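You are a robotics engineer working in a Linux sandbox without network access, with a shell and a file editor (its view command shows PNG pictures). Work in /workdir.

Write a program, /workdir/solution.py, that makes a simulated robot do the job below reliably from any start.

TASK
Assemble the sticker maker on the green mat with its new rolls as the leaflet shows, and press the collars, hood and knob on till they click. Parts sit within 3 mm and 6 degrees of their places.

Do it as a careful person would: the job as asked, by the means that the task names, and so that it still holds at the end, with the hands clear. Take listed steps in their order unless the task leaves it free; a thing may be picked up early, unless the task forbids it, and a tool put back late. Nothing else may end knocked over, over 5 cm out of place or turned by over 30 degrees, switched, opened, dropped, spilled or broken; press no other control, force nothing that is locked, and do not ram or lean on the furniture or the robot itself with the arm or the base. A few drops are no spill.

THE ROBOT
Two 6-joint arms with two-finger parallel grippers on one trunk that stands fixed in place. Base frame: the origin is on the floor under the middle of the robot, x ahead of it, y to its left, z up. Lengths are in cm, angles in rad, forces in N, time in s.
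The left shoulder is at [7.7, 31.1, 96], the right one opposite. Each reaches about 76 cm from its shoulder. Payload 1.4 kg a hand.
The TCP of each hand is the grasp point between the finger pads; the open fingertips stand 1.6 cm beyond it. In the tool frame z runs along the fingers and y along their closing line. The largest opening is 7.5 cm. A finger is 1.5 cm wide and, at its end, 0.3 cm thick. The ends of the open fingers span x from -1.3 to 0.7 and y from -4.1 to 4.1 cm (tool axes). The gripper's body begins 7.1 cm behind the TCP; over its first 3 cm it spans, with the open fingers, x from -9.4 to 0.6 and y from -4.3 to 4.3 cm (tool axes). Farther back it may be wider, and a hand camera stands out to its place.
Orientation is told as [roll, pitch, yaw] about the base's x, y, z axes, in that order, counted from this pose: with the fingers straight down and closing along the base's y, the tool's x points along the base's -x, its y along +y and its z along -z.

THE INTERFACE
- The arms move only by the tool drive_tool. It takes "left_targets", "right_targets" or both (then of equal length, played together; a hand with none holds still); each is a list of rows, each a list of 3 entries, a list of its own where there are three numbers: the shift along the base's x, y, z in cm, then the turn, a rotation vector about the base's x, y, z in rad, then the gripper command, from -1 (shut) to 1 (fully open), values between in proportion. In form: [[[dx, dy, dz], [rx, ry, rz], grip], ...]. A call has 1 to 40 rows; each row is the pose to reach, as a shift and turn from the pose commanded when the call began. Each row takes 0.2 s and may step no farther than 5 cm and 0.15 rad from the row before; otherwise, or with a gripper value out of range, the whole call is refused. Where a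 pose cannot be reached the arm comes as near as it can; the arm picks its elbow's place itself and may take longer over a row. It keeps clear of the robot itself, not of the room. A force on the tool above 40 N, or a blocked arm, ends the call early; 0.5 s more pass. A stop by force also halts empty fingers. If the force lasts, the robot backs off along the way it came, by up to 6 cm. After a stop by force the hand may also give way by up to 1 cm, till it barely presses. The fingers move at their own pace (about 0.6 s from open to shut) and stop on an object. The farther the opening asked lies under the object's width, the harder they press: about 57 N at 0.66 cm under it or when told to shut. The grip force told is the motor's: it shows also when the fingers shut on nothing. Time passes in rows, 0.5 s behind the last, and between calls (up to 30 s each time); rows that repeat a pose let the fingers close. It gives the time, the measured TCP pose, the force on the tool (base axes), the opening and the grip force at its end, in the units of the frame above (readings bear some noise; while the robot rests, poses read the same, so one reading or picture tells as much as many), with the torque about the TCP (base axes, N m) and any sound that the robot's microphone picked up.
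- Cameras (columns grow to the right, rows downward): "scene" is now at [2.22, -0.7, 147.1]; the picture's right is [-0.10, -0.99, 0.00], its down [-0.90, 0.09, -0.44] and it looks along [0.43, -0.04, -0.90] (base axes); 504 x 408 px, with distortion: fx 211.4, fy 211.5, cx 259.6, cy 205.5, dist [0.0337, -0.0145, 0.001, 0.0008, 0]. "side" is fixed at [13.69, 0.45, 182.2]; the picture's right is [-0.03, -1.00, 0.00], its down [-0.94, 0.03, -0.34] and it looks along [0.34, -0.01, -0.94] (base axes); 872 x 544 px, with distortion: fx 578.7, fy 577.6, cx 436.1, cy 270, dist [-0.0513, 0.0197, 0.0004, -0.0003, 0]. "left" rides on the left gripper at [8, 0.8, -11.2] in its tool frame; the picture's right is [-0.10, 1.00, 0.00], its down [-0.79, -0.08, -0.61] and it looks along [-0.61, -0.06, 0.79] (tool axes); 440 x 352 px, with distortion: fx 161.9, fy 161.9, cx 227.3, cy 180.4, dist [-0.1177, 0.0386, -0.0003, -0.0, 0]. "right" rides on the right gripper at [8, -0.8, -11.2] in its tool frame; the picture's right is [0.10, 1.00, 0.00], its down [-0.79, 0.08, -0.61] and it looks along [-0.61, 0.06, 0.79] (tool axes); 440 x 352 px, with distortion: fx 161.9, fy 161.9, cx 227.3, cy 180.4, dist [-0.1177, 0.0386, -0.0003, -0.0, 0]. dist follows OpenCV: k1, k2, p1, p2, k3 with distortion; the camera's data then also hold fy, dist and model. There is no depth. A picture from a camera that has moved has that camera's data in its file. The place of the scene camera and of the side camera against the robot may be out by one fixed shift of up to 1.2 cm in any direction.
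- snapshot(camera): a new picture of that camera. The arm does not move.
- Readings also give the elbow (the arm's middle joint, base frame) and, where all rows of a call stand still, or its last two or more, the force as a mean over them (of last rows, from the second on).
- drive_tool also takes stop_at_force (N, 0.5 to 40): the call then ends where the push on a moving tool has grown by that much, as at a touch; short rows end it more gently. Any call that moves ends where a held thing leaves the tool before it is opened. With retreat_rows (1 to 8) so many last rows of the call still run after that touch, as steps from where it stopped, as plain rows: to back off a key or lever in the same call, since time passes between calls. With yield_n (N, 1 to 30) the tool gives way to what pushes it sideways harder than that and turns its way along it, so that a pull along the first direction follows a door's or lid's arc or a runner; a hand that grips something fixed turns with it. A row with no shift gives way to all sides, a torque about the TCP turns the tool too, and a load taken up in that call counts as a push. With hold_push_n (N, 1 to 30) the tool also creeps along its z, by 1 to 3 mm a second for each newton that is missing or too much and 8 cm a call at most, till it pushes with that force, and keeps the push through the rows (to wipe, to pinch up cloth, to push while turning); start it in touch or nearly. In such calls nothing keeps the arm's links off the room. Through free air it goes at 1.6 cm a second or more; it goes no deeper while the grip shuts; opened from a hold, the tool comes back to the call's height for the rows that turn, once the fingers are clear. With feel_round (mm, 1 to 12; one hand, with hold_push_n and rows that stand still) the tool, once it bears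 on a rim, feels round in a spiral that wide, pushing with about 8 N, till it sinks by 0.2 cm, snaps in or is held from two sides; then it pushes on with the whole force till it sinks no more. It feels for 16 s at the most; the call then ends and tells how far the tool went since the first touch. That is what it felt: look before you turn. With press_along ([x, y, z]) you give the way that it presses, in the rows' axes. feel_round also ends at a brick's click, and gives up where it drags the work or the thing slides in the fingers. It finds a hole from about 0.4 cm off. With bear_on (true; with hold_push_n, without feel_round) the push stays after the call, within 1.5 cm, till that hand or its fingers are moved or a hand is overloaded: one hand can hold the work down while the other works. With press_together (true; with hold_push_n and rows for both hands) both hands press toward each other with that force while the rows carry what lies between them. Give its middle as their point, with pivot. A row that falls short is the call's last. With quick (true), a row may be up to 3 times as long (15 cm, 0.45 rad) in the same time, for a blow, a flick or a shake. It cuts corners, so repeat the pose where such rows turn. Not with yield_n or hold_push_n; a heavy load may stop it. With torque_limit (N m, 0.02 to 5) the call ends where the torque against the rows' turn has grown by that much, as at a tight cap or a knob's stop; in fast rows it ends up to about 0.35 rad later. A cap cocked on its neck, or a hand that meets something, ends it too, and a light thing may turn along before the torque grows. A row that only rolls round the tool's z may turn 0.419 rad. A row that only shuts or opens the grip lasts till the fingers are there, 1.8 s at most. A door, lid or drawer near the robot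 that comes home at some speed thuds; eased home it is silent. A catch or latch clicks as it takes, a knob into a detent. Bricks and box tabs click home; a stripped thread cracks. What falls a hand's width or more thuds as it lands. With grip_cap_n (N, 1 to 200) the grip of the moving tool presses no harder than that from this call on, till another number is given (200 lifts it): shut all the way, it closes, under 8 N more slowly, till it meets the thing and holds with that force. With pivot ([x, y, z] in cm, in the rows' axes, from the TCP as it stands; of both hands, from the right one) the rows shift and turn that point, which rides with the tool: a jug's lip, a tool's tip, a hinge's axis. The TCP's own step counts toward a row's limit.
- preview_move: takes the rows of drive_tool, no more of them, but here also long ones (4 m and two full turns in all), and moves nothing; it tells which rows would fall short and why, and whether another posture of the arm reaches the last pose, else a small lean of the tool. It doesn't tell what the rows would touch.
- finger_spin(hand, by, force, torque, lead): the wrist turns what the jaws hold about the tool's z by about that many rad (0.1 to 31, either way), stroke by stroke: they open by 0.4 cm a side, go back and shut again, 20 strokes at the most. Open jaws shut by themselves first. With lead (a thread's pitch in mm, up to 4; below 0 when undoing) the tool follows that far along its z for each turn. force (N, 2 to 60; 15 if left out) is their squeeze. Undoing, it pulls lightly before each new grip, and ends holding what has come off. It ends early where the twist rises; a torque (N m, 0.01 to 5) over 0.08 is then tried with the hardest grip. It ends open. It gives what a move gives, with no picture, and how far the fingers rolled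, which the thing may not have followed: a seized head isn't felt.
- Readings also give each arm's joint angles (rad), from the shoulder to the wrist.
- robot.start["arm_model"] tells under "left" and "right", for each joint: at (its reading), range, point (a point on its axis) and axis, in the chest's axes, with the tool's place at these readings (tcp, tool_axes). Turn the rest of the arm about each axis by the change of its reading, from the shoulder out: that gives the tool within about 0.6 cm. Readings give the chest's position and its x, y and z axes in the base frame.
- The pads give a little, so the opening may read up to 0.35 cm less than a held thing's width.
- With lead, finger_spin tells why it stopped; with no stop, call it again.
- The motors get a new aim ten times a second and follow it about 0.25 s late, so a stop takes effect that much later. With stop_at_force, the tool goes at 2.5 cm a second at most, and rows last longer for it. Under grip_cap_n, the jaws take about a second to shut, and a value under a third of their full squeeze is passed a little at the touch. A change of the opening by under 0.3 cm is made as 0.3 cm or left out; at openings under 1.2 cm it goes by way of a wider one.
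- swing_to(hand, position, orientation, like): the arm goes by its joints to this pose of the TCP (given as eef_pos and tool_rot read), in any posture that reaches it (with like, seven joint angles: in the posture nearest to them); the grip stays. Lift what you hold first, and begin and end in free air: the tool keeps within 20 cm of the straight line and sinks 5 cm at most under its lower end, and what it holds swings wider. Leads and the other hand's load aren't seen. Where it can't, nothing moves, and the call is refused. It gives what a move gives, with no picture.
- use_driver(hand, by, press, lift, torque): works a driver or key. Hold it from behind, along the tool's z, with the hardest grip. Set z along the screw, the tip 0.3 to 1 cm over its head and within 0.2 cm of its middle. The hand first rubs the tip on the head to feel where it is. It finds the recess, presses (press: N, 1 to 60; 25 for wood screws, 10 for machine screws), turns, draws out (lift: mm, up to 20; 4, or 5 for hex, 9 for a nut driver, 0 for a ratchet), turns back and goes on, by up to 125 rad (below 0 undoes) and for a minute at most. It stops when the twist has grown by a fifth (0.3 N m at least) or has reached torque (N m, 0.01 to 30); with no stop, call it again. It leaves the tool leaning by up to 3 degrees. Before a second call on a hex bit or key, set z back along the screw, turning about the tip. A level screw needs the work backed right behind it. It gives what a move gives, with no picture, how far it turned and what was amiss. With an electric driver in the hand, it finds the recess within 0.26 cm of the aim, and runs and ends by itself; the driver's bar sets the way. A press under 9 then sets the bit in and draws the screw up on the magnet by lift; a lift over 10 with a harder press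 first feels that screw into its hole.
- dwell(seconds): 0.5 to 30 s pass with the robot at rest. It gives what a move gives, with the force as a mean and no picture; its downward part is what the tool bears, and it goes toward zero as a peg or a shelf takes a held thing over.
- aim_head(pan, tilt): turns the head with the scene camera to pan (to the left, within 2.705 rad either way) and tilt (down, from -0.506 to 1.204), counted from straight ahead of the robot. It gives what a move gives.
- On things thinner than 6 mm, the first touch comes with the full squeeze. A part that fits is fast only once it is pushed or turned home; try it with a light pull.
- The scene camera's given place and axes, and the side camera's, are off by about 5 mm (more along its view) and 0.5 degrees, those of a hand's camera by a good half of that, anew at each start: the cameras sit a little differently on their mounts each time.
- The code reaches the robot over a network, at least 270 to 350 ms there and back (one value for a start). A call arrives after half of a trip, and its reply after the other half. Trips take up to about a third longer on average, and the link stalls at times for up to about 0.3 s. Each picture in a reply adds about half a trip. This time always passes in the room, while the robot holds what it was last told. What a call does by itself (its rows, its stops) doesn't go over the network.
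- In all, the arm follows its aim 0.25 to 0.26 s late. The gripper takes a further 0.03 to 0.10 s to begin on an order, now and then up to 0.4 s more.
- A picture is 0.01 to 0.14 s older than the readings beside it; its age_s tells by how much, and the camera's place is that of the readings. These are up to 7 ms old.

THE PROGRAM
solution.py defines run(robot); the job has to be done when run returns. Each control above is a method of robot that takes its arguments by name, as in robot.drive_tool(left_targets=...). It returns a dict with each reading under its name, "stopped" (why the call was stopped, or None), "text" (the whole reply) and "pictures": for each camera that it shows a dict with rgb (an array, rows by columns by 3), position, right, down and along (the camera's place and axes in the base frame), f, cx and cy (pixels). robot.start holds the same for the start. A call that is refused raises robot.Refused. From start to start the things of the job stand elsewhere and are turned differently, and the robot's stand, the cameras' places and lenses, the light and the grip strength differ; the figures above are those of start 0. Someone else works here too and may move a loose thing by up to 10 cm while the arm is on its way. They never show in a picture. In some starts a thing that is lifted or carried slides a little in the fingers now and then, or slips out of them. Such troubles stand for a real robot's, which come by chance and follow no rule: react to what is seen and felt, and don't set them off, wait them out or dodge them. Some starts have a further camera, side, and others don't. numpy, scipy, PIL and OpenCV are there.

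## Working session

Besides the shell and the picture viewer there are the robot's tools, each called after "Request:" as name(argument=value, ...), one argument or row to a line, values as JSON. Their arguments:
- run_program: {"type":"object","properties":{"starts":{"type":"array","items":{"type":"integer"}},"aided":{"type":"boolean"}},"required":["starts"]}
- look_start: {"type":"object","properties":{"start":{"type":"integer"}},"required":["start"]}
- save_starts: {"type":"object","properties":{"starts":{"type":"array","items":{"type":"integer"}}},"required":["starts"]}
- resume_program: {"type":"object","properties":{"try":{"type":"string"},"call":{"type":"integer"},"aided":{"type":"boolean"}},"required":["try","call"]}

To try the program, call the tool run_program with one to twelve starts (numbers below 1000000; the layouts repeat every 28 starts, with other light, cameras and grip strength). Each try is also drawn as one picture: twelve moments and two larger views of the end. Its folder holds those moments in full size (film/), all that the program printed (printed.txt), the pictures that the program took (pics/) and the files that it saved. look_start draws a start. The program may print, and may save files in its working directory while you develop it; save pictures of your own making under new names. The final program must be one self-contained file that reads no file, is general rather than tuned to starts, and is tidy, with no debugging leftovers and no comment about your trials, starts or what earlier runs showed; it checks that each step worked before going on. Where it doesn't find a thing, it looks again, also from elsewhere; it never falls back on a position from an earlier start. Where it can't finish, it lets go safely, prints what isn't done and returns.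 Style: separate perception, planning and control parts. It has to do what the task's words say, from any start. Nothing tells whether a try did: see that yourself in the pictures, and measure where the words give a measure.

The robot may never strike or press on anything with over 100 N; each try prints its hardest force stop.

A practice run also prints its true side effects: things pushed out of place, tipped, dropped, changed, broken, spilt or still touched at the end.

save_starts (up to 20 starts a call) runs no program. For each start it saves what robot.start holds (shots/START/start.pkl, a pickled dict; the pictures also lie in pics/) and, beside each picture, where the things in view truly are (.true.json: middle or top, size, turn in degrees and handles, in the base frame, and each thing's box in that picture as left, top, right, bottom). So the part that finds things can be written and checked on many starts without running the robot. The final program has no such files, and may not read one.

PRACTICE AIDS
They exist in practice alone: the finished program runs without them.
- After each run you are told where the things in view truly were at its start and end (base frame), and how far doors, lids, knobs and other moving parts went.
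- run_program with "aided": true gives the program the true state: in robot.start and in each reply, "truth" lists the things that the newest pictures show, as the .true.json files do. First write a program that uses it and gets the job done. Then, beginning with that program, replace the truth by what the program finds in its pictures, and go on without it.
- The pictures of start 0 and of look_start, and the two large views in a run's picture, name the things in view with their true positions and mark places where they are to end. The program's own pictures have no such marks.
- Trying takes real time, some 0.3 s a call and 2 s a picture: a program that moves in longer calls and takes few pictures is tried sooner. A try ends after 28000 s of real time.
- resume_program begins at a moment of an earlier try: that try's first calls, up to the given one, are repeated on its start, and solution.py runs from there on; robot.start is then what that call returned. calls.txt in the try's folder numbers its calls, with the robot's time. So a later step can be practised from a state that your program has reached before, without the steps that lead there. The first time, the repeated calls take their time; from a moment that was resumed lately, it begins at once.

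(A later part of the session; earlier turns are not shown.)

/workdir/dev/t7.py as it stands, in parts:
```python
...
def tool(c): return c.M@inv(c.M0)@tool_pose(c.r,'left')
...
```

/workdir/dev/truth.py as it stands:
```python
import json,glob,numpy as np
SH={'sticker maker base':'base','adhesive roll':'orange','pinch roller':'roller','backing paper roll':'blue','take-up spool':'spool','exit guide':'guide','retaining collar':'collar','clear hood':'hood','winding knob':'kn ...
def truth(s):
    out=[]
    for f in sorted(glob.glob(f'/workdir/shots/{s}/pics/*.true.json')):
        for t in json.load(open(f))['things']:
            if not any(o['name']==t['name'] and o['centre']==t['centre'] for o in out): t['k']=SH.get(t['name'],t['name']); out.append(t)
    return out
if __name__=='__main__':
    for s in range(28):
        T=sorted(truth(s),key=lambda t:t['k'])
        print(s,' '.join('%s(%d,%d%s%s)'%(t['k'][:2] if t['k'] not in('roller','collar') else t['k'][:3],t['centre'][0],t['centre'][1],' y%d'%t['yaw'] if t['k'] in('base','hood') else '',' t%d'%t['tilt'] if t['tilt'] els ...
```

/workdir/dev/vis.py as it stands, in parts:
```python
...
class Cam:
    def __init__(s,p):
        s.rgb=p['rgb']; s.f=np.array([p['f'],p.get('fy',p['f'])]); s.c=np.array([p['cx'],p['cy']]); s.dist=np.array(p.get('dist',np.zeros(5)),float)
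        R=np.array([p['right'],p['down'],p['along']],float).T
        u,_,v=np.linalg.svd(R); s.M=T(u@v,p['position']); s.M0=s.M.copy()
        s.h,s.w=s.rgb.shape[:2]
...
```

View /workdir/tmp/a.png

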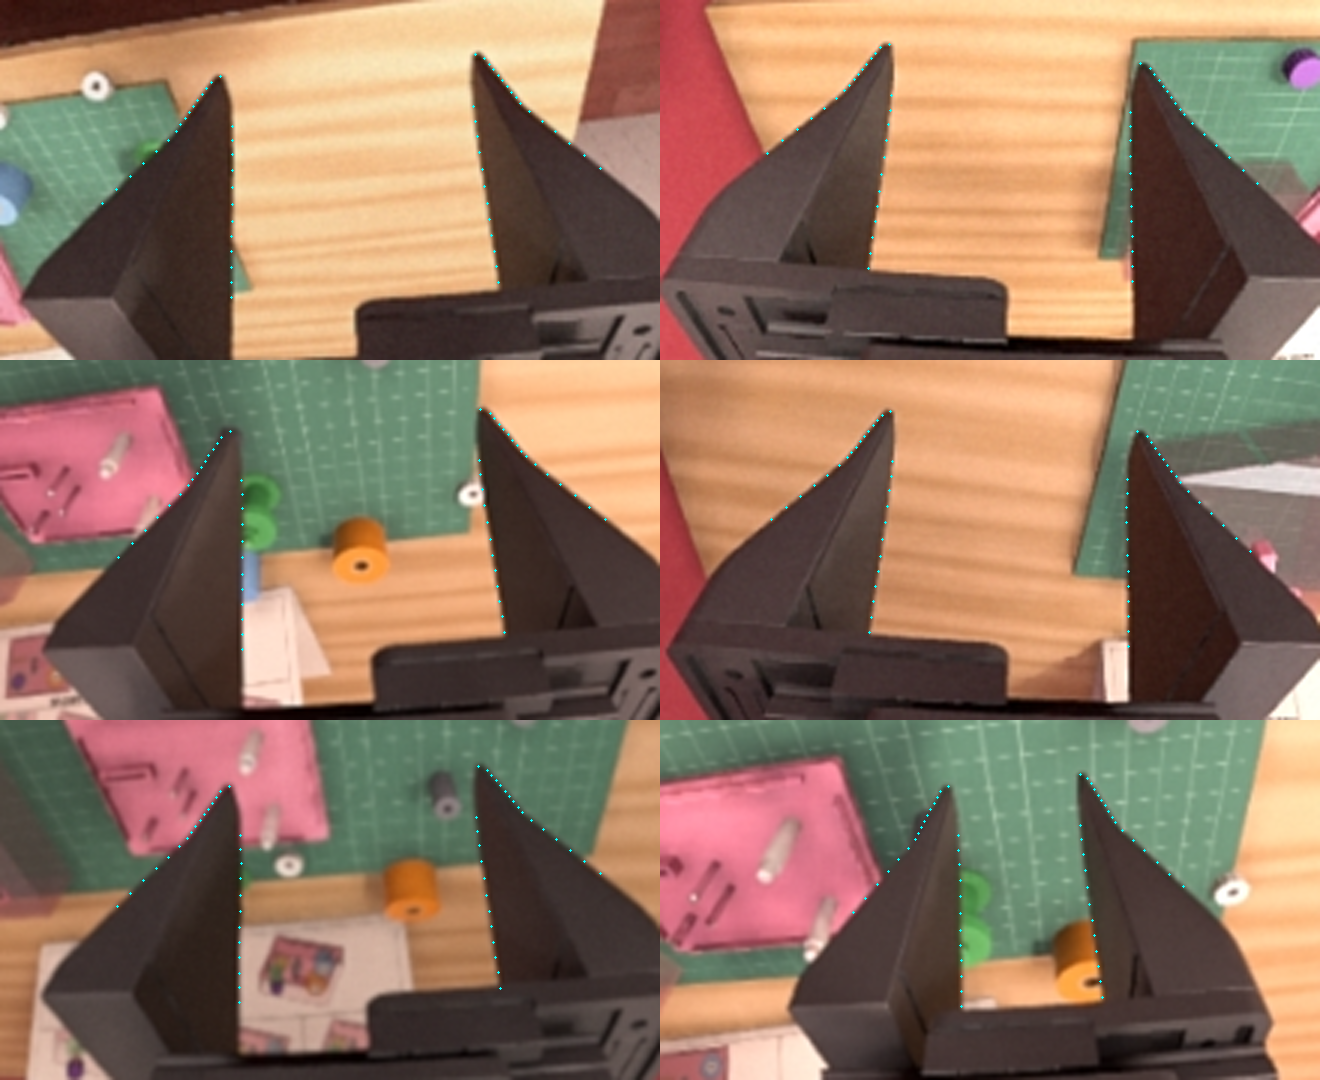

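```bash
mkdir -p /workdir/src; cd /workdir/src; cat > 00_head.py <<'E'
"""Assembles the sticker maker on the green mat, in the order of its leaflet.

Lengths are in cm and angles in rad. The world frame is the mat's: its origin is the middle of
the mat's top, x points away from the robot, y to the robot's left and z up. The mat's printed
grid tells where a hand's camera truly is, which the readings of the soft arms do not.
"""
from collections import namedtuple

import cv2
import numpy as np
from scipy.spatial.transform import Rotation

E
cat > 10_geometry.py <<'E'

# =============================================================================================
# Geometry
# =============================================================================================

UP = np.array([0., 0., 1.])
FINGERS_DOWN = np.diag([-1., 1., -1.])


def rotation(vector):
    return Rotation.from_rotvec(np.array(vector, float)).as_matrix()


def rotvec(matrix):
    return Rotation.from_matrix(matrix).as_rotvec()


def about(axis, angle):
    """Rotation matrix (or a stack of them) about the x, y or z axis, given as 0, 1 or 2."""
    angle = np.asarray(angle, float)
    i, j = (axis + 1) % 3, (axis + 2) % 3
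    out = np.zeros(angle.shape + (3, 3))
    out[..., axis, axis] = 1
    out[..., i, i] = out[..., j, j] = np.cos(angle)
    out[..., j, i] = np.sin(angle)
    out[..., i, j] = -np.sin(angle)
    return out


def pose(turn=np.eye(3), place=(0, 0, 0)):
    turn, place = np.asarray(turn, float), np.asarray(place, float)
    out = np.zeros(np.broadcast_shapes(turn.shape[:-2], place.shape[:-1]) + (4, 4))
    out[..., :3, :3], out[..., :3, 3], out[..., 3, 3] = turn, place, 1
    return out


def flat_pose(x, y, z=0., yaw=0.):
    return pose(about(2, yaw), (x, y, z))


def inverse(frame):
    turn = np.swapaxes(frame[..., :3, :3], -1, -2)
    return pose(turn, -(turn @ frame[..., :3, 3:])[..., 0])


def apply(frame, points):
    return np.asarray(points, float) @ frame[:3, :3].T + frame[:3, 3]


def shifted(frame, shift):
    return pose(frame[..., :3, :3], frame[..., :3, 3] + shift)


def twisted(frame, twist):
    """The frame moved by a shift and a turn about its own origin, both along the outer axes."""
    return pose(rotation(twist[3:]) @ frame[:3, :3], frame[:3, 3] + twist[:3])


def twist_between(start, goal):
    return np.r_[goal[:3, 3] - start[:3, 3], rotvec(goal[:3, :3] @ start[:3, :3].T)]


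def length(vectors):
    return np.linalg.norm(vectors, axis=-1)


def unit(vectors):
    return vectors / np.maximum(length(vectors), 1e-9)[..., None]


def turn_onto(start, goal):
    """The least rotation that takes one direction onto another."""
    axis = np.cross(start, goal)
    return rotation(unit(axis) * np.arctan2(length(axis), np.dot(start, goal)))


def tilt_of(frame):
    return np.arccos(np.clip(frame[..., 2, 2], -1, 1))


def yaw_of(frame):
    return np.arctan2(frame[..., 1, 0], frame[..., 0, 0])


def wrapped(angle, period=2 * np.pi):
    return (angle + period / 2) % period - period / 2


def tool_turn(yaw, pitch=0., roll=0.):
    """Tool axes. With pitch the fingers point ahead along the yaw; roll tips the closing line."""
    return about(2, yaw) @ about(1, -np.asarray(pitch)) @ about(0, roll) @ FINGERS_DOWN


# ---- The arm's links, in the robot's base frame ----

SIDES = {'left': 1, 'right': -1}
JOINT_LOW = np.array([-2.583, -1.536, 0.24, -1.536, 0.035, -2.059])
JOINT_HIGH = np.array([3.019, 2.059, 3.054, 1.536, 3.107, 2.059])
SHOULDER_OUT, UPPER_ARM, WRIST_DROP = 2., 26.4, 7.4
FOREARM = np.array([24.5, 0., 6.])
WRIST_TO_TCP = np.array([-4.4, 0., -16.63])


def shoulder(side):
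    return np.array([6., 30. * side, 96.])


def forward(q, side):
    """The tool's pose for six joint angles (or a stack of them)."""
    q = np.moveaxis(np.asarray(q, float), -1, 0)
    turn = about(2, -side * q[0])
    place = shoulder(side) + turn[..., 0] * SHOULDER_OUT
    turn = turn @ about(1, q[1])
    place = place + turn[..., 2] * UPPER_ARM
    turn = turn @ about(1, q[2] - np.pi / 2)
    place = place + turn @ FOREARM
    turn = turn @ about(1, q[3] - np.pi / 2)
    place = place - turn[..., 2] * WRIST_DROP
    turn = turn @ about(0, side * (q[4] - np.pi / 2)) @ about(2, side * q[5])
    return pose(turn @ FINGERS_DOWN, place + turn @ WRIST_TO_TCP)


def joints_for(tool, side):
    """Joint angles for a tool pose (or a stack); out of reach, the elbow is beyond its limit."""
    turn = tool[..., :3, :3] @ FINGERS_DOWN
    wrist = tool[..., :3, 3] - turn @ WRIST_TO_TCP - shoulder(side)
    bearing = np.arctan2(wrist[..., 1], wrist[..., 0])
    local = about(2, -bearing) @ turn
    lean = np.arctan2(local[..., 0, 2], local[..., 2, 2])
    swing = -np.arcsin(np.clip(local[..., 1, 2], -1, 1))
    spin = np.arctan2(local[..., 1, 0], local[..., 1, 1])
    out = np.hypot(wrist[..., 0], wrist[..., 1]) - SHOULDER_OUT + WRIST_DROP * np.sin(lean)
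    up = wrist[..., 2] + WRIST_DROP * np.cos(lean)
    fore = length(FOREARM)
    cosine = (out ** 2 + up ** 2 - UPPER_ARM ** 2 - fore ** 2) / (2 * UPPER_ARM * fore)
    bend = np.arccos(np.clip(cosine, -1, 1))
    lift = np.arctan2(out, up) - np.arctan2(fore * np.sin(bend), UPPER_ARM + fore * np.cos(bend))
    elbow = bend + np.arctan2(FOREARM[2], FOREARM[0])
    return np.stack([-side * bearing, lift, elbow - np.maximum(cosine - 1, 0),
                     lean - lift - elbow + np.pi, side * swing + np.pi / 2, side * spin], -1)


def joint_margin(q):
    """How far the joints are from their limits; a nearly straight elbow counts for less."""
    room = np.minimum(q - JOINT_LOW, JOINT_HIGH - q)
    room[..., 2] *= 0.3
    return room.min(-1)


def jacobian(q, side):
    here, moved = forward(q, side), forward(q + 1e-5 * np.eye(6), side)
    turns = rotvec(moved[:, :3, :3] @ here[:3, :3].T)
    return np.c_[moved[:, :3, 3] - here[:3, 3], turns].T / 1e-5

E
cat > 20_camera.py <<'E'

# =============================================================================================
# Perception: cameras
# =============================================================================================

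MAT_HALF = np.array([16., 33.])
MAT_THICKNESS = 0.9
MAT_HEIGHT = 74.9
GRID_STEP = 2.
GRID_ORIGIN = np.array([0., 1.])
FULL_OPENING = 7.5

# A finger's outline as its own camera sees it (tool frame, y outward from the pad).
FINGER_BACK = np.array([[.72, .243, 1.22], [.69, .435, .32], [.66, .596, -.48],
                        [.66, .746, -1.28], [.66, 1.298, -2.58], [.64, 1.865, -3.88]])
FINGER_SLANT = np.array([[-.726, .012, 1.12], [-1.663, .016, .12], [-2.685, .079, -1.08],
                         [-3.642, .153, -2.08], [-4.575, .225, -3.08]])
FINGER_TIP = np.array([.564, .13, 1.6])
# Cross sections of a finger: z, least x, greatest x, thickness.
FINGER_SECTIONS = np.array([[1.6, -.45, .6, .2], [.3, -1.5, .7, .45], [-1.3, -2.9, .7, .78],
                            [-3.1, -4.7, .7, 1.6], [-4.3, -7., .8, 2.3], [-5., -9.5, 1., 3.],
                            [-6.6, -9.7, 1., 3.]])


def sample(image, uv):
    """Bilinear samples of a float image."""
    x = np.clip(uv[..., 0], 0, image.shape[1] - 1.001)
    y = np.clip(uv[..., 1], 0, image.shape[0] - 1.001)
    i, j = y.astype(int), x.astype(int)
    a, b = y - i, x - j
    if image.ndim == 3:
        a, b = a[..., None], b[..., None]
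    return ((image[i, j] * (1 - b) + image[i, j + 1] * b) * (1 - a)
            + (image[i + 1, j] * (1 - b) + image[i + 1, j + 1] * b) * a)


def profiles(image, uv, normals, reach):
    """The image's change along each normal, at half-pixel offsets up to the reach."""
    offsets = np.arange(-reach - 1, reach + 1.01, .5)
    line = uv[:, None] + normals[:, None] * offsets[:, None]
    along = .6 * (normals[:, ::-1] * [1, -1])[:, None]
    values = (sample(image, line - along) + sample(image, line) + sample(image, line + along)) / 3
    return offsets[1:-1], values[:, 2:] - values[:, :-2]


def best_peaks(offsets, strength, preference=1.):
    """Sub-pixel place and height of the best local maximum in each row."""
    middle = strength[:, 1:-1]
    is_peak = (middle >= strength[:, :-2]) & (middle > strength[:, 2:]) & (middle > 0)
    k = np.argmax(middle * is_peak * preference, 1) + 1
    rows = np.arange(len(k))
    a, b, c = strength[rows, k - 1], strength[rows, k], strength[rows, k + 1]
    fine = np.clip(.25 * (a - c) / np.minimum(a - 2 * b + c, -1e-6), -.5, .5)
    return offsets[k] + fine, b * is_peak.any(1)


class View:
    """A picture, its lens and the pose of its camera."""

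    def __init__(self, picture):
        self.rgb = np.ascontiguousarray(picture['rgb'], np.uint8)
        self.height, self.width = self.rgb.shape[:2]
        self.focal = np.array([picture['f'], picture.get('fy', picture['f'])], float)
        self.centre = np.array([picture['cx'], picture['cy']], float)
        self.dist = np.array(picture.get('dist', np.zeros(5)), float)
        u, _, v = np.linalg.svd(np.array([picture[k] for k in ('right', 'down', 'along')]).T)
        self.told = pose(u @ v, picture['position'])
        self.frame = self.told
        self.blocked = np.zeros((self.height, self.width), bool)
        self.on_grid = False

    @property
    def eye(self):
        return self.frame[:3, 3]

    def project(self, points, frame=None):
        frame = self.frame if frame is None else frame
        local = (points - frame[:3, 3]) @ frame[:3, :3]
        depth = np.maximum(local[..., 2], 1e-2)
        x, y = local[..., 0] / depth, local[..., 1] / depth
        r2 = np.minimum(x * x + y * y, 6.)
        k1, k2, p1, p2, k3 = self.dist
        gain = 1 + r2 * (k1 + r2 * (k2 + r2 * k3))
        bent = np.stack([x * gain + 2 * p1 * x * y + p2 * (r2 + 2 * x * x),
                         y * gain + p1 * (r2 + 2 * y * y) + 2 * p2 * x * y], -1)
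        return bent * self.focal + self.centre

    def rays(self, uv):
        """Directions of pixels in the camera's own frame."""
        lens = np.array([[self.focal[0], 0, self.centre[0]], [0, self.focal[1], self.centre[1]],
                         [0, 0, 1]])
        flat = cv2.undistortPointsIter(np.asarray(uv, float).reshape(-1, 1, 2), lens, self.dist,
                                       None, None, (3, 30, 1e-7))[:, 0]
        return np.c_[flat, np.ones(len(flat))]

    def on_plane(self, uv, z):
        rays = self.rays(uv) @ self.frame[:3, :3].T
        return self.eye + rays * ((z - self.eye[2]) / np.minimum(rays[:, 2], -1e-3))[:, None]

    def shows(self, uv, border=4):
        """Which pixels lie in the picture and are not covered by the hand."""
        inside = (uv >= border).all(-1) & (uv < [self.width - border, self.height - border]).all(-1)
        spots = np.where(inside[..., None], uv + .5, 0).astype(int)
        return inside & ~self.blocked[spots[..., 1], spots[..., 0]]

    def block_hand(self, mount, opening):
        """Marks the pixels that the camera's own gripper covers."""
        mask = np.zeros(self.blocked.shape, np.uint8)
        solids = [[(x, y, z) for x in (-9., 1.2) for y in (-4.6, 0, 4.6) for z in (-5.3, -8.5)]]
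        for sign in (-1, 1):
            for pair in zip(FINGER_SECTIONS[:-1], FINGER_SECTIONS[1:]):
                solids.append([(x, sign * (opening / 2 + y), z) for z, low, high, thick in pair
                               for x in (low, high) for y in (0, thick)])
        for solid in solids:
            uv = np.clip(self.project(np.array(solid), mount), -2000, 2000)
            cv2.fillConvexPoly(mask, cv2.convexHull(np.round(uv).astype(np.int32)), 1)
        mask[int(self.project(np.array([1., 0, -7.]), mount)[1]):, 60:-60] = 1
        self.blocked = cv2.dilate(mask, np.ones((3, 3), np.uint8)) > 0


def finger_outline(opening):
    """Points on both fingers' outlines, with the outline's direction and its outward side."""
    rows = [np.r_[FINGER_TIP, 0, 1, 0, 0, 0, 1]] * 3
    for line, outward in ((FINGER_BACK, 1), (FINGER_SLANT, -1)):
        for a, b in zip(line[:-1], line[1:]):
            rows += [np.r_[a + (b - a) * t, b - a, 0, outward, 0] for t in (.17, .5, .83)]
    rows = np.array(rows).reshape(-1, 3, 3)
    rows[:, 0, 1] += opening / 2
    return np.swapaxes(np.r_[rows, rows * [1, -1, 1]], 0, 1)


def fit_mount(told, views, opening):
    """The camera's true pose on its gripper, from the dark outline of the open fingers."""
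    points, tangents, outward = finger_outline(opening)
    images = [np.log(view.rgb.astype(np.float32).mean(2) + 40) for view in views]
    lens, prior, twist = views[0], np.diag([10.] * 3 + [4e4] * 3), np.zeros(6)
    for reach in (12, 9, 6, 4, 3, 2, 2, 2):
        mount = twisted(told, twist)
        uv = lens.project(points, mount)
        normals = unit(lens.project(points + .01 * tangents, mount) - uv)[:, ::-1] * [1, -1]
        normals *= np.sign(((lens.project(points + .01 * outward, mount) - uv) * normals).sum(1))[:, None]
        slopes = [profiles(image, uv, normals, reach) for image in images]
        miss, height = best_peaks(slopes[0][0], np.mean([slope for _, slope in slopes], 0))
        jac = np.array([((lens.project(points, twisted(told, twist + 1e-5 * e)) - uv) * normals).sum(1)
                        for e in np.eye(6)]).T / 1e-5
        weight = 10 * np.clip(height / .15, 0, 1) / (1 + (miss / (.3 * reach)) ** 2)
        twist += np.linalg.solve(jac.T @ (jac * weight[:, None]) + prior,
                                 jac.T @ (weight * miss) - prior @ twist)
    return twisted(told, twist), np.median(abs(miss))


# ---- The mat and its grid ----

def mat_and_wood(rgb):
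    """Masks of the mat's green and of the table's wood."""
    r, g, b = np.moveaxis(rgb.astype(np.float32) + 4, -1, 0)
    green = (g > 1.12 * r) & (g > 1.03 * b) & (b > .88 * r) & (b > .66 * g)
    wood = (r > 1.15 * g) & (r < 1.65 * g) & (g > 1.15 * b) & (g < 1.7 * b) & (r > 70)
    return green, wood


def find_mat(view):
    """The mat's pose in the robot's base frame and how green it is, from an overview picture."""
    cell = .25
    xs, ys = np.arange(0, 100, cell), np.arange(-80, 80, cell)
    cells = np.stack(np.meshgrid(xs, ys, [MAT_HEIGHT], indexing='ij'), -1)[:, :, 0]
    green, wood = mat_and_wood(cv2.medianBlur(view.rgb, 3))
    evidence = green.astype(np.float32) - wood
    inner, outer = (tuple(int(2 * (half + rim) / cell) + 1 for half in MAT_HALF[::-1]) for rim in (0, 2))
    best = None
    for yaw in np.radians(np.arange(-12, 12.1, .5)):
        uv = view.project(cells @ about(2, yaw).T, view.told).astype(np.float32)
        flat = cv2.remap(evidence, uv[..., 0], uv[..., 1], cv2.INTER_LINEAR)
        inside = cv2.boxFilter(flat, -1, inner, normalize=False, borderType=cv2.BORDER_CONSTANT)
        score = 2 * inside - cv2.boxFilter(flat, -1, outer, normalize=False, borderType=cv2.BORDER_CONSTANT)
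        at = np.unravel_index(np.argmax(score), score.shape)
        if best is None or score[at] > best[0]:
            best = score[at], pose(about(2, yaw), about(2, yaw) @ cells[at]), inside[at] / np.prod(inner)
    return best[1:]


def grid_ridges(view):
    """Sub-pixel points on the mat's pale lines, with each line's normal and strength."""
    green = mat_and_wood(cv2.medianBlur(view.rgb, 7))[0] & ~view.blocked
    green = cv2.erode(green.astype(np.uint8), np.ones((5, 5), np.uint8), borderValue=0) > 0
    light = cv2.GaussianBlur(np.log(view.rgb.astype(np.float32).mean(2) + 10), (0, 0), .9)
    gx, gy = (cv2.Sobel(light, cv2.CV_32F, i, 1 - i, ksize=1) / 2 for i in (1, 0))
    xx, yy = (cv2.Sobel(light, cv2.CV_32F, i, 2 - i, ksize=1) for i in (2, 0))
    xy = cv2.Sobel(light, cv2.CV_32F, 1, 1, ksize=3) / 4
    angle = .5 * np.arctan2(cv2.GaussianBlur(-2 * xy, (0, 0), 1.5), cv2.GaussianBlur(yy - xx, (0, 0), 1.5))
    nx, ny = np.cos(angle), np.sin(angle)
    bend = xx * nx * nx + 2 * xy * nx * ny + yy * ny * ny
    offset = -(gx * nx + gy * ny) / np.minimum(bend, -1e-6)
    sharpest = (xx + yy) / 2 - np.hypot((xx - yy) / 2, xy)
    ridge = green & (bend < -.02) & (bend < .8 * sharpest) & (abs(offset) * np.maximum(abs(nx), abs(ny)) < .55)
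    rows, columns = np.nonzero(ridge)
    normals = np.c_[nx[ridge], ny[ridge]]
    return np.c_[columns, rows] + normals * offset[ridge][:, None], normals, -bend[ridge]


GridFit = namedtuple('GridFit', 'frame share count spread')


def lock_on_grid(frame, focal, rays, planes, weight, height_doubt):
    """Fits a camera pose to the grid's lines, starting with those in the thick of the view."""
    turn, eye, every = frame[:3, :3].copy(), frame[:3, 3].copy(), np.arange(len(rays))
    normal = planes @ turn.T
    along = (abs(normal[:, 1]) < abs(normal[:, 0])).astype(int)
    across = 1 - along
    out = rays @ turn.T
    usable = (out[:, 2] < -.25 * length(out)) & (abs(normal[every, along]) < .25)
    if usable.sum() < 40:
        return GridFit(frame, 0., 0, np.full(6, 9.))
    slope = out[:, :2] / np.maximum(-out[:, 2:], 1e-3)
    vote = weight * usable / (1 + (slope ** 2).sum(1))
    seed = slope[np.argmin(length(slope - np.average(slope, 0, vote)) + 1e3 * ~usable)]
    far = length(slope - seed) * eye[2]
    vote = vote * np.exp(-(far / 6) ** 2)
    heights = eye[2] + np.arange(-height_doubt, height_doubt, .1)
    waves = np.stack([np.exp(2j * np.pi / GRID_STEP * np.outer(heights, slope[across == k, k]))
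                      @ vote[across == k] for k in (0, 1)], 1)
    best = np.argmax(abs(waves).sum(1))
    eye[2] = heights[best]
    eye[:2] += wrapped(GRID_ORIGIN - np.angle(waves[best]) * GRID_STEP / (2 * np.pi) - eye[:2], GRID_STEP)
    direction, prior, total = np.eye(3)[along], np.diag([0, 0, 1., 300, 300, 300]), np.zeros(6)
    for scale, radius in ((3, 5), (2, 6), (1.5, 8), (1, 11), (1, 15), (1, 22), (.7, 40), (.5, 99), (.4, 99), (.4, 99)):
        out = rays @ turn.T
        hit = (eye - out * (eye[2] / np.minimum(out[:, 2], -1e-3))[:, None])[every, across]
        line = np.zeros(rays.shape)
        line[every, across] = hit - wrapped(hit - GRID_ORIGIN[across], GRID_STEP)
        plane = np.cross(line - eye, direction)
        size = length(plane)[:, None]
        miss = (plane / size * out).sum(1) * focal
        jac = np.c_[np.cross(out, direction), np.cross(out, plane)] / size * focal
        trust = weight * usable * (far < radius) / (1 + (miss / scale) ** 2) ** 2
        information = jac.T @ (jac * trust[:, None]) + 1e-3 * np.eye(6)
        step = np.linalg.solve(information + prior, -jac.T @ (trust * miss) - prior @ total)
        total += step
        eye, turn = eye + step[:3], rotation(step[3:]) @ turn
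    count = int(((abs(miss) < .7) & usable).sum())
    return GridFit(pose(turn, eye), count / usable.sum(), count, .3 * np.sqrt(np.diag(np.linalg.inv(information))))


def cell_costs(view, frame, shifts):
    """How badly the mat's edges in the picture go with each shift of the camera by whole cells."""
    rows, columns = (a.ravel() for a in np.mgrid[2:view.height:4, 2:view.width:4])
    green, wood = (mask[rows, columns] for mask in mat_and_wood(cv2.medianBlur(view.rgb, 3)))
    out = view.rays(np.c_[columns, rows]) @ frame[:3, :3].T
    steep = (out[:, 2] < -.25 * length(out)) & ~view.blocked[rows, columns]
    hits = frame[:2, 3] - out[:, :2] * (frame[2, 3] / np.minimum(out[:, 2:], -1e-3))
    beyond = (abs(hits + shifts[:, None]) - MAT_HALF).max(-1)
    wrong = green & (beyond > .5) & (beyond < 5) | wood & (beyond < -.5) & (beyond > -5)
    return .3 * (wrong & steep).sum(1)


def register_on_grid(view, doubt):
    """The camera's pose from the grid, given a guess in view.frame that is off by about doubt.

    Returns the fit and by how much its grid cell beats the next best one, or None.
    """
    uv, normals, strength = grid_ridges(view)
    if len(uv) < 80:
        return None
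    rays = view.rays(uv)
    planes = unit(np.cross(rays, view.rays(uv + normals[:, ::-1] * [1, -1])))
    weight = np.minimum(strength, .1) * 10
    guess = turn = view.frame[:3, :3]
    for scale in (.2, .12, .08, .06, .05, .05):
        normal = planes @ turn.T
        direction = np.eye(3)[(abs(normal[:, 1]) < abs(normal[:, 0])).astype(int)]
        miss, jac = (normal * direction).sum(1), np.cross(normal, direction)
        trust = weight / (1 + (miss / scale) ** 2) ** 2
        turn = rotation(np.linalg.solve(jac.T @ (jac * trust[:, None]) + .01 * np.eye(3), -jac.T @ (trust * miss))) @ turn
    lever = np.array([0, 0, 12.])
    anchor = apply(view.frame, lever)
    starts = [turn, guess] + [about(axis, angle) @ turn for axis in (0, 1) for angle in (-.04, .04)]
    best = None
    for start in starts:
        fit = lock_on_grid(pose(start, anchor - start @ lever), view.focal[0], rays, planes, weight,
                           min(.5 + 2 * doubt, 3.))
        if best is None or fit.share > best.share:
            best = fit
        if best.share > .88:
            break
    if best.share < .7 or best.count < 70:
        return None
    off = apply(best.frame, lever)[:2] - anchor[:2]
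    shifts = GRID_STEP * (np.mgrid[-2:3, -2:3].reshape(2, -1).T - np.round(off / GRID_STEP))
    costs = cell_costs(view, best.frame, shifts) + .5 * (length(off + shifts) / doubt) ** 2
    first, second = np.argsort(costs)[:2]
    return best._replace(frame=shifted(best.frame, np.r_[shifts[first], 0])), costs[second] - costs[first]

E
cat > /workdir/dev/build.py <<'E'
import glob,sys,os
def text(upto=None):
    return ''.join(open(f).read() for f in sorted(glob.glob('/workdir/src/[0-9]*.py')))
if __name__=='__main__':
    t=text(); open('/workdir/dev/lib.py','w').write(t)
    if len(sys.argv)>1 and sys.argv[1]=='final': open('/workdir/solution.py','w').write(t.rstrip()+'\n')
    elif len(sys.argv)>1: open('/workdir/solution.py','w').write(t+'\n'+open('/workdir/dev/spy.py').read()+'\n'+open(sys.argv[1]).read())
    print(len(t.split('\n')),'lines')
E
cd /workdir/dev; python build.py; python - <<'E'
from lib import *
import pickle,time
from truth import truth
np.set_printoptions(precision=2,suppress=True,linewidth=170)
for s in range(0,28,2):
    d=pickle.load(open(f'../shots/{s}/start.pkl','rb')); t=time.time()
    M,g=find_mat(View(d['pictures']['scene'])); m=[x for x in truth(s) if x['k']=='mat']
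    out=[]
    for h in SIDES:
        v=View(d['pictures'][h]); tool=pose(Rotation.from_euler('xyz',d[h+'_tool_rot']).as_matrix()@FINGERS_DOWN,d[h+'_eef_pos'])
        told=inverse(tool)@v.told; mt,r=fit_mount(told,[v],7.5); out+=[twist_between(told,mt)[:3],round(r,2)]
        assert abs(forward(joints_for(tool,SIDES[h]),SIDES[h])-tool).max()<1e-6
    print(s,M[:3,3],np.degrees(yaw_of(M)).round(1),'%.2f'%g,m and (m[0]['centre'][:2],m[0]['yaw']),*out,'%.1f'%(time.time()-t))
v.block_hand(mt,7.5); im=v.rgb.copy(); im[v.blocked,2]=255; cv2.imwrite('../tmp/a.png',cv2.resize(im[...,::-1],None,fx=2,fy=2))
E
```

```text
459 lines
0 [55.01 -1.27 74.9 ] 0.5 0.59 [] [0.06 0.25 0.24] 0.13 [ 0.02  0.02 -0.26] 0.07 0.8
2 [38.75 -5.   74.9 ] 0.0 0.49 ([39.3, -4.9], -90.0) [ 0.03 -0.11 -0.2 ] 0.15 [-0.29 -0.11  0.  ] 0.13 0.8
4 [50.32 -7.31 74.9 ] 0.5 0.34 ([50.0, -7.0], -90.0) [ 0.39 -0.24 -0.08] 0.09 [ 0.   -0.28  0.12] 0.1 0.8
6 [48.9  8.4 74.9] -1.0 0.44 ([49.8, 8.1], -91.0) [ 0.46  0.12 -0.1 ] 0.07 [ 0.42  0.33 -0.65] 0.08 0.8
8 [45.63  4.56 74.9 ] -1.5 0.48 ([44.9, 3.0], -91.0) [-0.14  0.04  0.42] 0.06 [-0.15  0.16  0.63] 0.08 0.8
10 [50.5 -8.  74.9] 0.0 0.55 ([49.8, -8.3], -90.0) [ 0.38  0.34 -0.54] 0.05 [-0.42  0.09  0.11] 0.08 0.8
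12 [39.51 -0.91 74.9 ] 0.5 0.50 ([40.0, -2.0], -90.0) [ 0.21 -0.05  0.45] 0.08 [ 0.31 -0.03  0.1 ] 0.1 0.9
14 [ 43.61 -13.36  74.9 ] 1.5 0.41 ([43.8, -14.1], -89.0) [-0.35  0.06  0.37] 0.1 [-0.06  0.04  0.25] 0.1 0.9
16 [ 44.65 -11.89  74.9 ] -0.5 0.56 ([45.0, -12.0], -90.0) [0.11 0.05 0.01] 0.06 [-0.05  0.36  0.58] 0.18 0.8
18 [49.23  2.93 74.9 ] 0.5 0.60 ([50.0, 3.0], -90.0) [-0.71  0.06  0.67] 0.12 [ 0.07 -0.32  0.04] 0.06 0.8
20 [38.73 -2.09 74.9 ] -0.5 0.54 ([40.0, -2.0], -90.0) [-0.28  0.14  0.11] 0.08 [ 0.19 -0.16 -0.25] 0.12 0.8
22 [ 49.43 -12.8   74.9 ] -1.5 0.55 ([50.2, -12.6], -91.0) [-0.15  0.07 -0.  ] 0.09 [ 0.09 -0.15 -0.1 ] 0.08 0.9
24 [43.78  5.92 74.9 ] 2.5 0.51 ([45.0, 7.0], -88.0) [-0.23  0.57 -0.15] 0.07 [-0.03  0.05 -0.51] 0.11 0.8
26 [43.92 -4.22 74.9 ] 2.0 0.57 ([44.9, -3.6], -88.0) [ 0.08  0.07 -0.11] 0.07 [-0.24  0.22  0.15] 0.1 0.9
```

View /workdir/tmp/a.png

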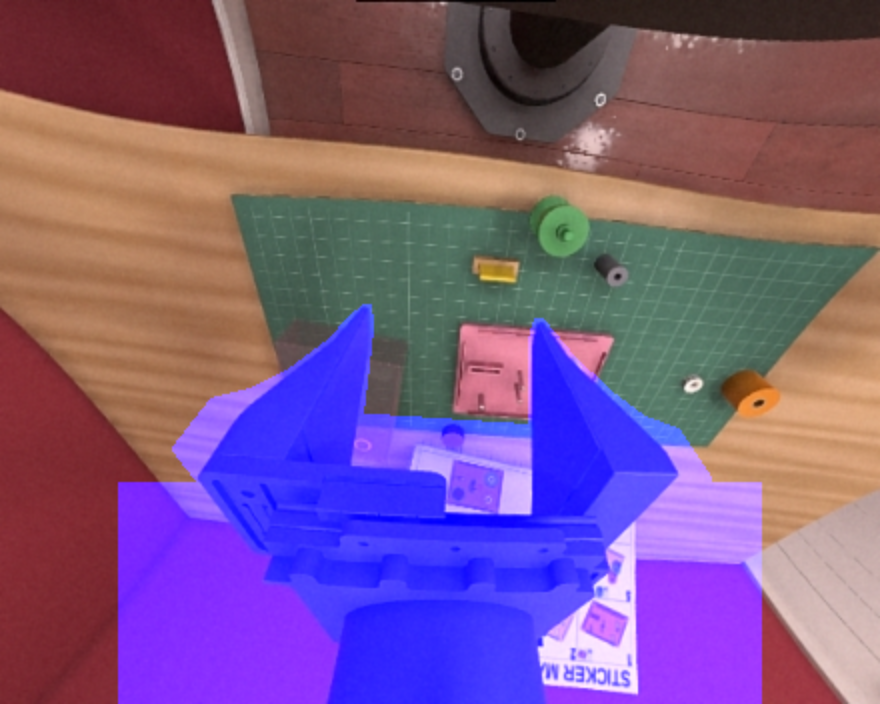

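```bash
cd /workdir/src; python - <<'E'
s=open('20_camera.py').read()
s=s.replace("""[-3.1, -4.7, .7, 1.6], [-4.3, -7., .8, 2.3], [-5., -9.5, 1., 3.],
                            [-6.6, -9.7, 1., 3.]])""","""[-3.1, -4.7, .7, 1.6], [-4.3, -7., .7, 2.1], [-5., -9.5, .7, 2.4],
                            [-6.6, -9.7, .8, 2.6]])""")
s=s.replace("for x in (-9., 1.2) for y in (-4.6, 0, 4.6) for z in (-5.3, -8.5)]]","for x in (-9., .9) for y in (-4.3, 0, 4.3) for z in (-6.5, -8.5)]]")
s=s.replace("np.array([1., 0, -7.]), mount)[1]):, 60:-60] = 1","np.array([1., 0, -7.5]), mount)[1]):, 80:-80] = 1")
open('20_camera.py','w').write(s)
E
cat > 60_arm.py <<'E'

# =============================================================================================
# Control: one arm
# =============================================================================================

ROW_SHIFT, ROW_TURN, MOST_ROWS = 4.5, .135, 38


class ArmModel:
    """Learns from the grid how the hand's true pose differs from the pose that is read.

    The state holds joint offsets, sag under gravity, offsets of the tool and of the robot's
    base, and a remainder that fades as the arm moves on.
    """

    LOCAL = np.array([.1] * 3 + [.005] * 3)
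    SPREAD = np.r_[[.03] * 6, [5e-4] * 4, [.2] * 3, [.008] * 3, [1.3] * 3, [.01, .01, .015], LOCAL]

    def __init__(self, side, mat):
        self.side, self.from_base = side, inverse(mat)
        self.state, self.covariance = np.zeros(len(self.SPREAD)), np.diag(self.SPREAD ** 2)
        self.last = None

    def nearness(self, read):
        if self.last is None:
            return 0.
        moved = twist_between(self.last, read)
        return np.exp(-(length(moved[:3]) / 15) ** 2 - (length(moved[3:]) / .6) ** 2)

    def features(self, read):
        jac = jacobian(joints_for(read, self.side), self.side)
        jac = np.kron(np.eye(2), self.from_base[:3, :3]) @ jac
        nominal = self.from_base @ read
        world = np.eye(6)
        world[:3, 3:] = np.cross(np.eye(3), nominal[:3, 3]).T
        return np.c_[jac, jac[:, 1:5] * jac[2, 1:5], np.kron(np.eye(2), nominal[:3, :3]), world,
                     np.eye(6) * self.nearness(read)]

    def true_pose(self, read):
        return twisted(self.from_base @ read, self.features(read) @ self.state)

    def read_pose(self, true):
        read = inverse(self.from_base) @ true
        for _ in range(3):
            read = inverse(self.from_base) @ twisted(self.from_base @ read, twist_between(self.true_pose(read), true))
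        return read

    def joints(self, true):
        """Roughly the joint readings for a true pose or a stack of them."""
        offset = pose(rotation(self.state[19:22]), self.state[16:19])
        return joints_for(inverse(offset @ self.from_base) @ true, self.side) - self.state[:6]

    def rough_pose(self, q):
        offset = pose(rotation(self.state[19:22]), self.state[16:19])
        return offset @ self.from_base @ forward(q + self.state[:6], self.side)

    def doubt(self, read):
        rows = self.features(read)[:2]
        return np.sqrt(np.diag(rows @ self.covariance @ rows.T).max() + .2 ** 2)

    def learn(self, read, true, spread):
        fade = np.r_[np.ones(len(self.state) - 6), np.full(6, self.nearness(read))]
        self.state *= fade
        self.covariance *= np.outer(fade, fade)
        self.covariance[-6:, -6:] += np.diag(self.LOCAL ** 2 * (1.3 - fade[-1] ** 2))
        self.last = read
        rows = self.features(read)
        surprise = twist_between(self.from_base @ read, true) - rows @ self.state
        gain = self.covariance @ rows.T @ np.linalg.inv(rows @ self.covariance @ rows.T + np.diag(spread ** 2))
        self.state += gain @ surprise
        self.covariance -= gain @ rows @ self.covariance


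class Arm:
    """Moves one hand to poses given in the mat's frame and takes its pictures."""

    def __init__(self, robot, name):
        self.robot, self.name, self.side = robot, name, SIDES[name]
        self.take(robot.start)
        self.grip = 1.
        self.first_view = View(robot.start['pictures'][name])
        self.told_mount = inverse(self.read) @ self.first_view.told
        self.mount = fit_mount(self.told_mount, [self.first_view], self.width)[0]
        self.model = ArmModel(self.side, np.eye(4))

    def take(self, reply):
        self.reply = reply
        turn = Rotation.from_euler('xyz', reply[self.name + '_tool_rot']).as_matrix()
        self.read = pose(turn @ FINGERS_DOWN, reply[self.name + '_eef_pos'])
        self.width = reply[self.name + '_grip_width']
        return reply

    @property
    def pose(self):
        return self.model.true_pose(self.read)

    def drive(self, twists, **options):
        """Plays shifts and turns, given along the base's axes from the commanded pose."""
        rows = [[list(map(float, t[:3])), list(map(float, t[3:])), float(self.grip)] for t in twists]
        return self.take(self.robot.drive_tool(**{self.name + '_targets': rows}, **options))

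    def follow(self, reads, **options):
        """Goes through read poses that lie close to one another; tells whether it was not stopped."""
        start = self.read
        while len(reads):
            twists = []
            for read in reads[:MOST_ROWS]:
                twists.append(twist_between(start, read))
                if length(twists[-1][3:]) > 2.6:
                    break
            if self.drive(twists, **options)['stopped']:
                return False
            start, reads = reads[len(twists) - 1], reads[len(twists):]
        return True

    def move(self, goal, step=ROW_SHIFT, **options):
        """A straight move."""
        twist = twist_between(self.read, self.model.read_pose(goal))
        count = int(max(length(twist[:3]) / step, length(twist[3:]) / ROW_TURN)) + 1
        return self.follow([twisted(self.read, twist * (k + 1) / count) for k in range(count)], **options)

    def swing(self, goals):
        """A move by the joints through several poses."""
        reads = [self.read] + [self.model.read_pose(goal) for goal in goals]
        rows = []
        for start, goal in zip(reads[:-1], reads[1:]):
            fine = forward(np.linspace(joints_for(start, self.side), joints_for(goal, self.side), 201), self.side)
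            steps = np.maximum(length(np.diff(fine[:, :3, 3], axis=0)) / ROW_SHIFT,
                               length(rotvec(fine[1:, :3, :3] @ inverse(fine[:-1])[:, :3, :3])) / ROW_TURN)
            way = np.r_[0, np.cumsum(steps)]
            rows += list(fine[np.searchsorted(way, np.linspace(0, way[-1], int(way[-1] * 1.05) + 2)[1:] - 1e-9)])
        return self.follow(rows)

    def set_opening(self, opening, **options):
        self.grip = float(np.clip(2 * opening / FULL_OPENING - 1, -1, 1))
        return self.drive([np.zeros(6)], **options)

    def look(self):
        """A picture whose camera pose comes from the grid where enough of it is in view."""
        view = View(self.robot.snapshot(camera=self.name)['pictures'][self.name])
        self.read = view.told @ inverse(self.told_mount)
        view.block_hand(self.mount, self.width)
        view.frame = self.pose @ self.mount
        found = register_on_grid(view, self.model.doubt(self.read))
        if found and found[1] > 4:
            spread = found[0].spread
            spread = np.r_[np.full(3, .02 + length(spread[:3])), np.full(3, .001 + length(spread[3:]))]
            self.model.learn(self.read, found[0].frame @ inverse(self.mount), spread)
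            view.frame, view.on_grid = found[0].frame, True
        view.found = found
        return view

E
cat > /workdir/dev/spy.py <<'E'
import pickle
np.set_printoptions(precision=2,suppress=True,linewidth=170)
class Spy:
    def __init__(s,robot):
        s.r=robot; s.start=robot.start; s.Refused=robot.Refused; s.log=[('start',{},robot.start)]; s.truth=robot.start.get('truth')
    def __getattr__(s,n):
        def f(**k):
            r=getattr(s.r,n)(**k); s.log.append((n,k,r))
            if r.get('truth'): s.truth=r['truth']
            return r
        return f
    def save(s): pickle.dump(s.log,open('log.pkl','wb'))
E
cat > /workdir/dev/r_survey.py <<'E'
def viewpoint(arm,target,yaw,dist):
    d=unit(np.array([-.3,0,1.]))
    for pitch in np.radians(np.arange(0,50,4)):
        R=tool_turn(yaw,pitch); dd=dist
        while True:
            M=pose(R,np.array(target)-R@(arm.mount[:3,3]+d*dd))
            if M[2,3]>13: break
            dd+=1
        if joint_margin(arm.model.joints(M))>.1: return M
def run(robot):
    robot=Spy(robot); arms=[Arm(robot,h) for h in SIDES]
    park=lambda a: a.model.from_base@pose(tool_turn(0),[24,47*a.side,98])
    for a in arms: a.swing([park(a)])
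    sc=View(robot.snapshot(camera='scene')['pictures']['scene']); mat,g=find_mat(sc); V=[]
    for a in arms: a.model=ArmModel(a.side,mat)
    for a in arms:
        s=a.side
        for t,yaw in (((-7,27),0),((9,27),0),((0,32),1.2),((0,14),-1.2),((10,6),-.4),((-8,4),-.4),((-2,-2),-1.5)):
            M=viewpoint(a,[t[0],t[1]*s,0],yaw*s,26)
            if M is None: print('none',t); continue
            ok=a.swing([M]); pred=a.pose; v=a.look(); v.arm=a.name; v.read=a.read; v.mount=a.mount; V.append(v)
            print(a.name[0],t,ok,'reach' in a.reply['text'],v.found and '%.2f %d %.0f'%(v.found[0].share,v.found[0].count,v.found[1]),twist_between(pred,a.pose)[:3])
        a.swing([park(a)])
    robot.save(); pickle.dump((mat,[v.__dict__|{'found':None} for v in V]),open('views.pkl','wb'))
E
cd /workdir/dev; python build.py r_survey.py
```

```text
611 lines
```

Request:
run_program(
  starts=[1,9],
  aided=true,
)

```text
start 1: the program ran to its end; ended at 58 s after 33 calls; force stops 0; side effects: none; picture: runs/010_start1/film.png
truly, at the start (base frame, cm): sticker maker base middle [43.5, 3.0, 77.8], turned -90.0 degrees; adhesive roll middle [54.7, 25.2, 76.8], turned -142.0 degrees; pinch roller middle [34.5, 28.0, 76.8], turned 17.0 degrees; backing paper roll middle [56.9, 12.6, 76.6], turned -159.0 degrees; pinch roller middle [41.9, 16.0, 76.8], turned 73.0 degrees; take-up spool middle [47.9, 16.8, 78.2], turned -71.0 degrees; exit guide middle [29.5, -3.0, 76.9], turned -90.0 degrees; retaining collar middle [32.5, -7.3, 75.4], turned -96.0 degrees; retaining collar middle [50.1, 35.7, 75.4], turned 45.0 degrees; clear hood middle [47.1, -16.9, 78.5], turned 17.0 degrees; winding knob middle [23.4, 8.9, 75.6], turned 70.0 degrees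; green project board middle [40.0, 3.0, 74.9], turned -90.0 degrees
truly, at the end (base frame, cm): sticker maker base middle [43.5, 3.0, 77.8], turned -90.0 degrees; adhesive roll middle [54.7, 25.2, 76.8], turned -142.0 degrees; pinch roller middle [34.5, 28.0, 76.8], turned 17.0 degrees; backing paper roll middle [56.9, 12.6, 76.6], turned -159.0 degrees; pinch roller middle [41.9, 16.0, 76.8], turned 73.0 degrees; take-up spool middle [47.9, 16.8, 78.2], turned -71.0 degrees; exit guide middle [29.5, -3.0, 76.9], turned -90.0 degrees; retaining collar middle [32.5, -7.3, 75.4], turned -96.0 degrees; retaining collar middle [50.1, 35.7, 75.4], turned 45.0 degrees; clear hood middle [47.1, -16.9, 78.5], turned 17.0 degrees; winding knob middle [23.4, 8.9, 75.6], turned 70.0 degrees
l (-7, 27) True False 0.97 2689 22 [-0.46  0.14  0.17]
l (9, 27) True False 0.97 2549 29 [ 0.16 -0.3  -0.27]
l (0, 32) True False 0.97 2905 46 [-0.15 -0.15 -0.12]
l (0, 14) True False 0.98 3450 22 [-0.04  0.12 -0.09]
l (10, 6) True False 0.97 2424 32 [-0.03  0.09 -0.07]
l (-8, 4) True False 0.98 4093 40 [ 0.04  0.02 -0.06]
l (-2, -2) True False 0.98 2121 36 [-0.13  0.19 -0.2 ]
r (-7, 27) True False 0.96 2185 23 [-0.82 -0.41 -0.01]
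r (9, 27) True False 0.90 928 22 [-0.09  0.26  0.18]
r (0, 32) True False 0.96 1379 41 [-0.12 -0.04 -0.1 ]
r (0, 14) True False 0.97 1603 21 [ 0.3  -0.09  0.06]
r (10, 6) True False 0.99 2492 31 [ 0.04 -0.17  0.03]
r (-8, 4) True False 0.99 3425 51 [ 0.23 -0.13 -0.11]
r (-2, -2) True False 0.94 2208 27 [ 0.26 -0.08  0.03]

start 9: the program ran to its end; ended at 56 s after 33 calls; force stops 0; side effects: none; picture: runs/010_start9/film.png
truly, at the start (base frame, cm): sticker maker base middle [58.2, 6.1, 77.8], turned -92.0 degrees; adhesive roll middle [59.3, 34.4, 76.8], turned -92.0 degrees; pinch roller middle [41.0, 21.3, 76.8], turned 120.0 degrees; backing paper roll middle [51.6, 23.0, 76.8], turned 26.0 degrees; pinch roller middle [49.1, 31.3, 76.8], turned 121.0 degrees; take-up spool middle [43.0, 7.8, 78.2], turned -27.0 degrees; exit guide middle [44.0, 0.7, 76.9], turned -92.0 degrees; retaining collar middle [43.8, 16.5, 75.4], turned 158.0 degrees; retaining collar middle [42.3, 30.3, 75.4], turned -144.0 degrees; clear hood middle [62.2, -18.9, 78.5], turned -138.0 degrees; winding knob middle [71.6, 3.6, 75.5], turned -118.0 degrees; green project board middle [54.7, 6.3, 74.9], turned -92.0 degrees
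truly, at the end (base frame, cm): sticker maker base middle [58.2, 6.1, 77.8], turned -92.0 degrees; adhesive roll middle [59.3, 34.4, 76.8], turned -92.0 degrees; pinch roller middle [41.0, 21.3, 76.8], turned 120.0 degrees; backing paper roll middle [51.6, 23.0, 76.8], turned 26.0 degrees; pinch roller middle [49.1, 31.3, 76.8], turned 121.0 degrees; take-up spool middle [43.0, 7.8, 78.2], turned -27.0 degrees; exit guide middle [44.0, 0.7, 76.9], turned -92.0 degrees; retaining collar middle [43.8, 16.5, 75.4], turned 158.0 degrees; retaining collar middle [42.3, 30.3, 75.4], turned -144.0 degrees; clear hood middle [62.2, -18.9, 78.5], turned -138.0 degrees; winding knob middle [71.6, 3.6, 75.5], turned -118.0 degrees
l (-7, 27) True False 0.97 2392 26 [ 0.6  -0.81  0.15]
l (9, 27) True False 0.94 1946 30 [-0.19  0.2  -0.06]
l (0, 32) True False 0.97 3052 38 [-0.06 -0.23 -0.21]
l (0, 14) True False 0.97 3018 14 [ 0.06  0.29 -0.01]
l (10, 6) True False 0.97 3297 25 [0.2  0.19 0.07]
l (-8, 4) True False 0.98 3276 37 [ 0.07 -0.14 -0.11]
l (-2, -2) True False 0.97 1910 35 [-0.13 -0.15  0.07]
r (-7, 27) True False 0.96 2523 27 [ 0.75 -0.58  0.04]
r (9, 27) True False 0.94 1523 29 [-0.27  0.34 -0.11]
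r (0, 32) True False 0.98 1537 40 [-0.06  0.01 -0.07]
r (0, 14) True False 0.97 1985 18 [ 0.14 -0.13 -0.15]
r (10, 6) True False 0.98 2355 27 [ 0.11 -0.12  0.02]
r (-8, 4) True False 0.98 2721 32 [-0.05  0.27  0.01]
r (-2, -2) True False 0.93 1870 36 [-0.    0.09  0.01]
```

```bash
cd /workdir/dev; sed -i 's/^            print(a.name\[0\].*$/            if not v.on_grid or not ok or "reach" in a.reply["text"]: print(a.name,t,ok,v.found and v.found[1])/' r_survey.py; python build.py r_survey.py
```

```text
611 lines
```

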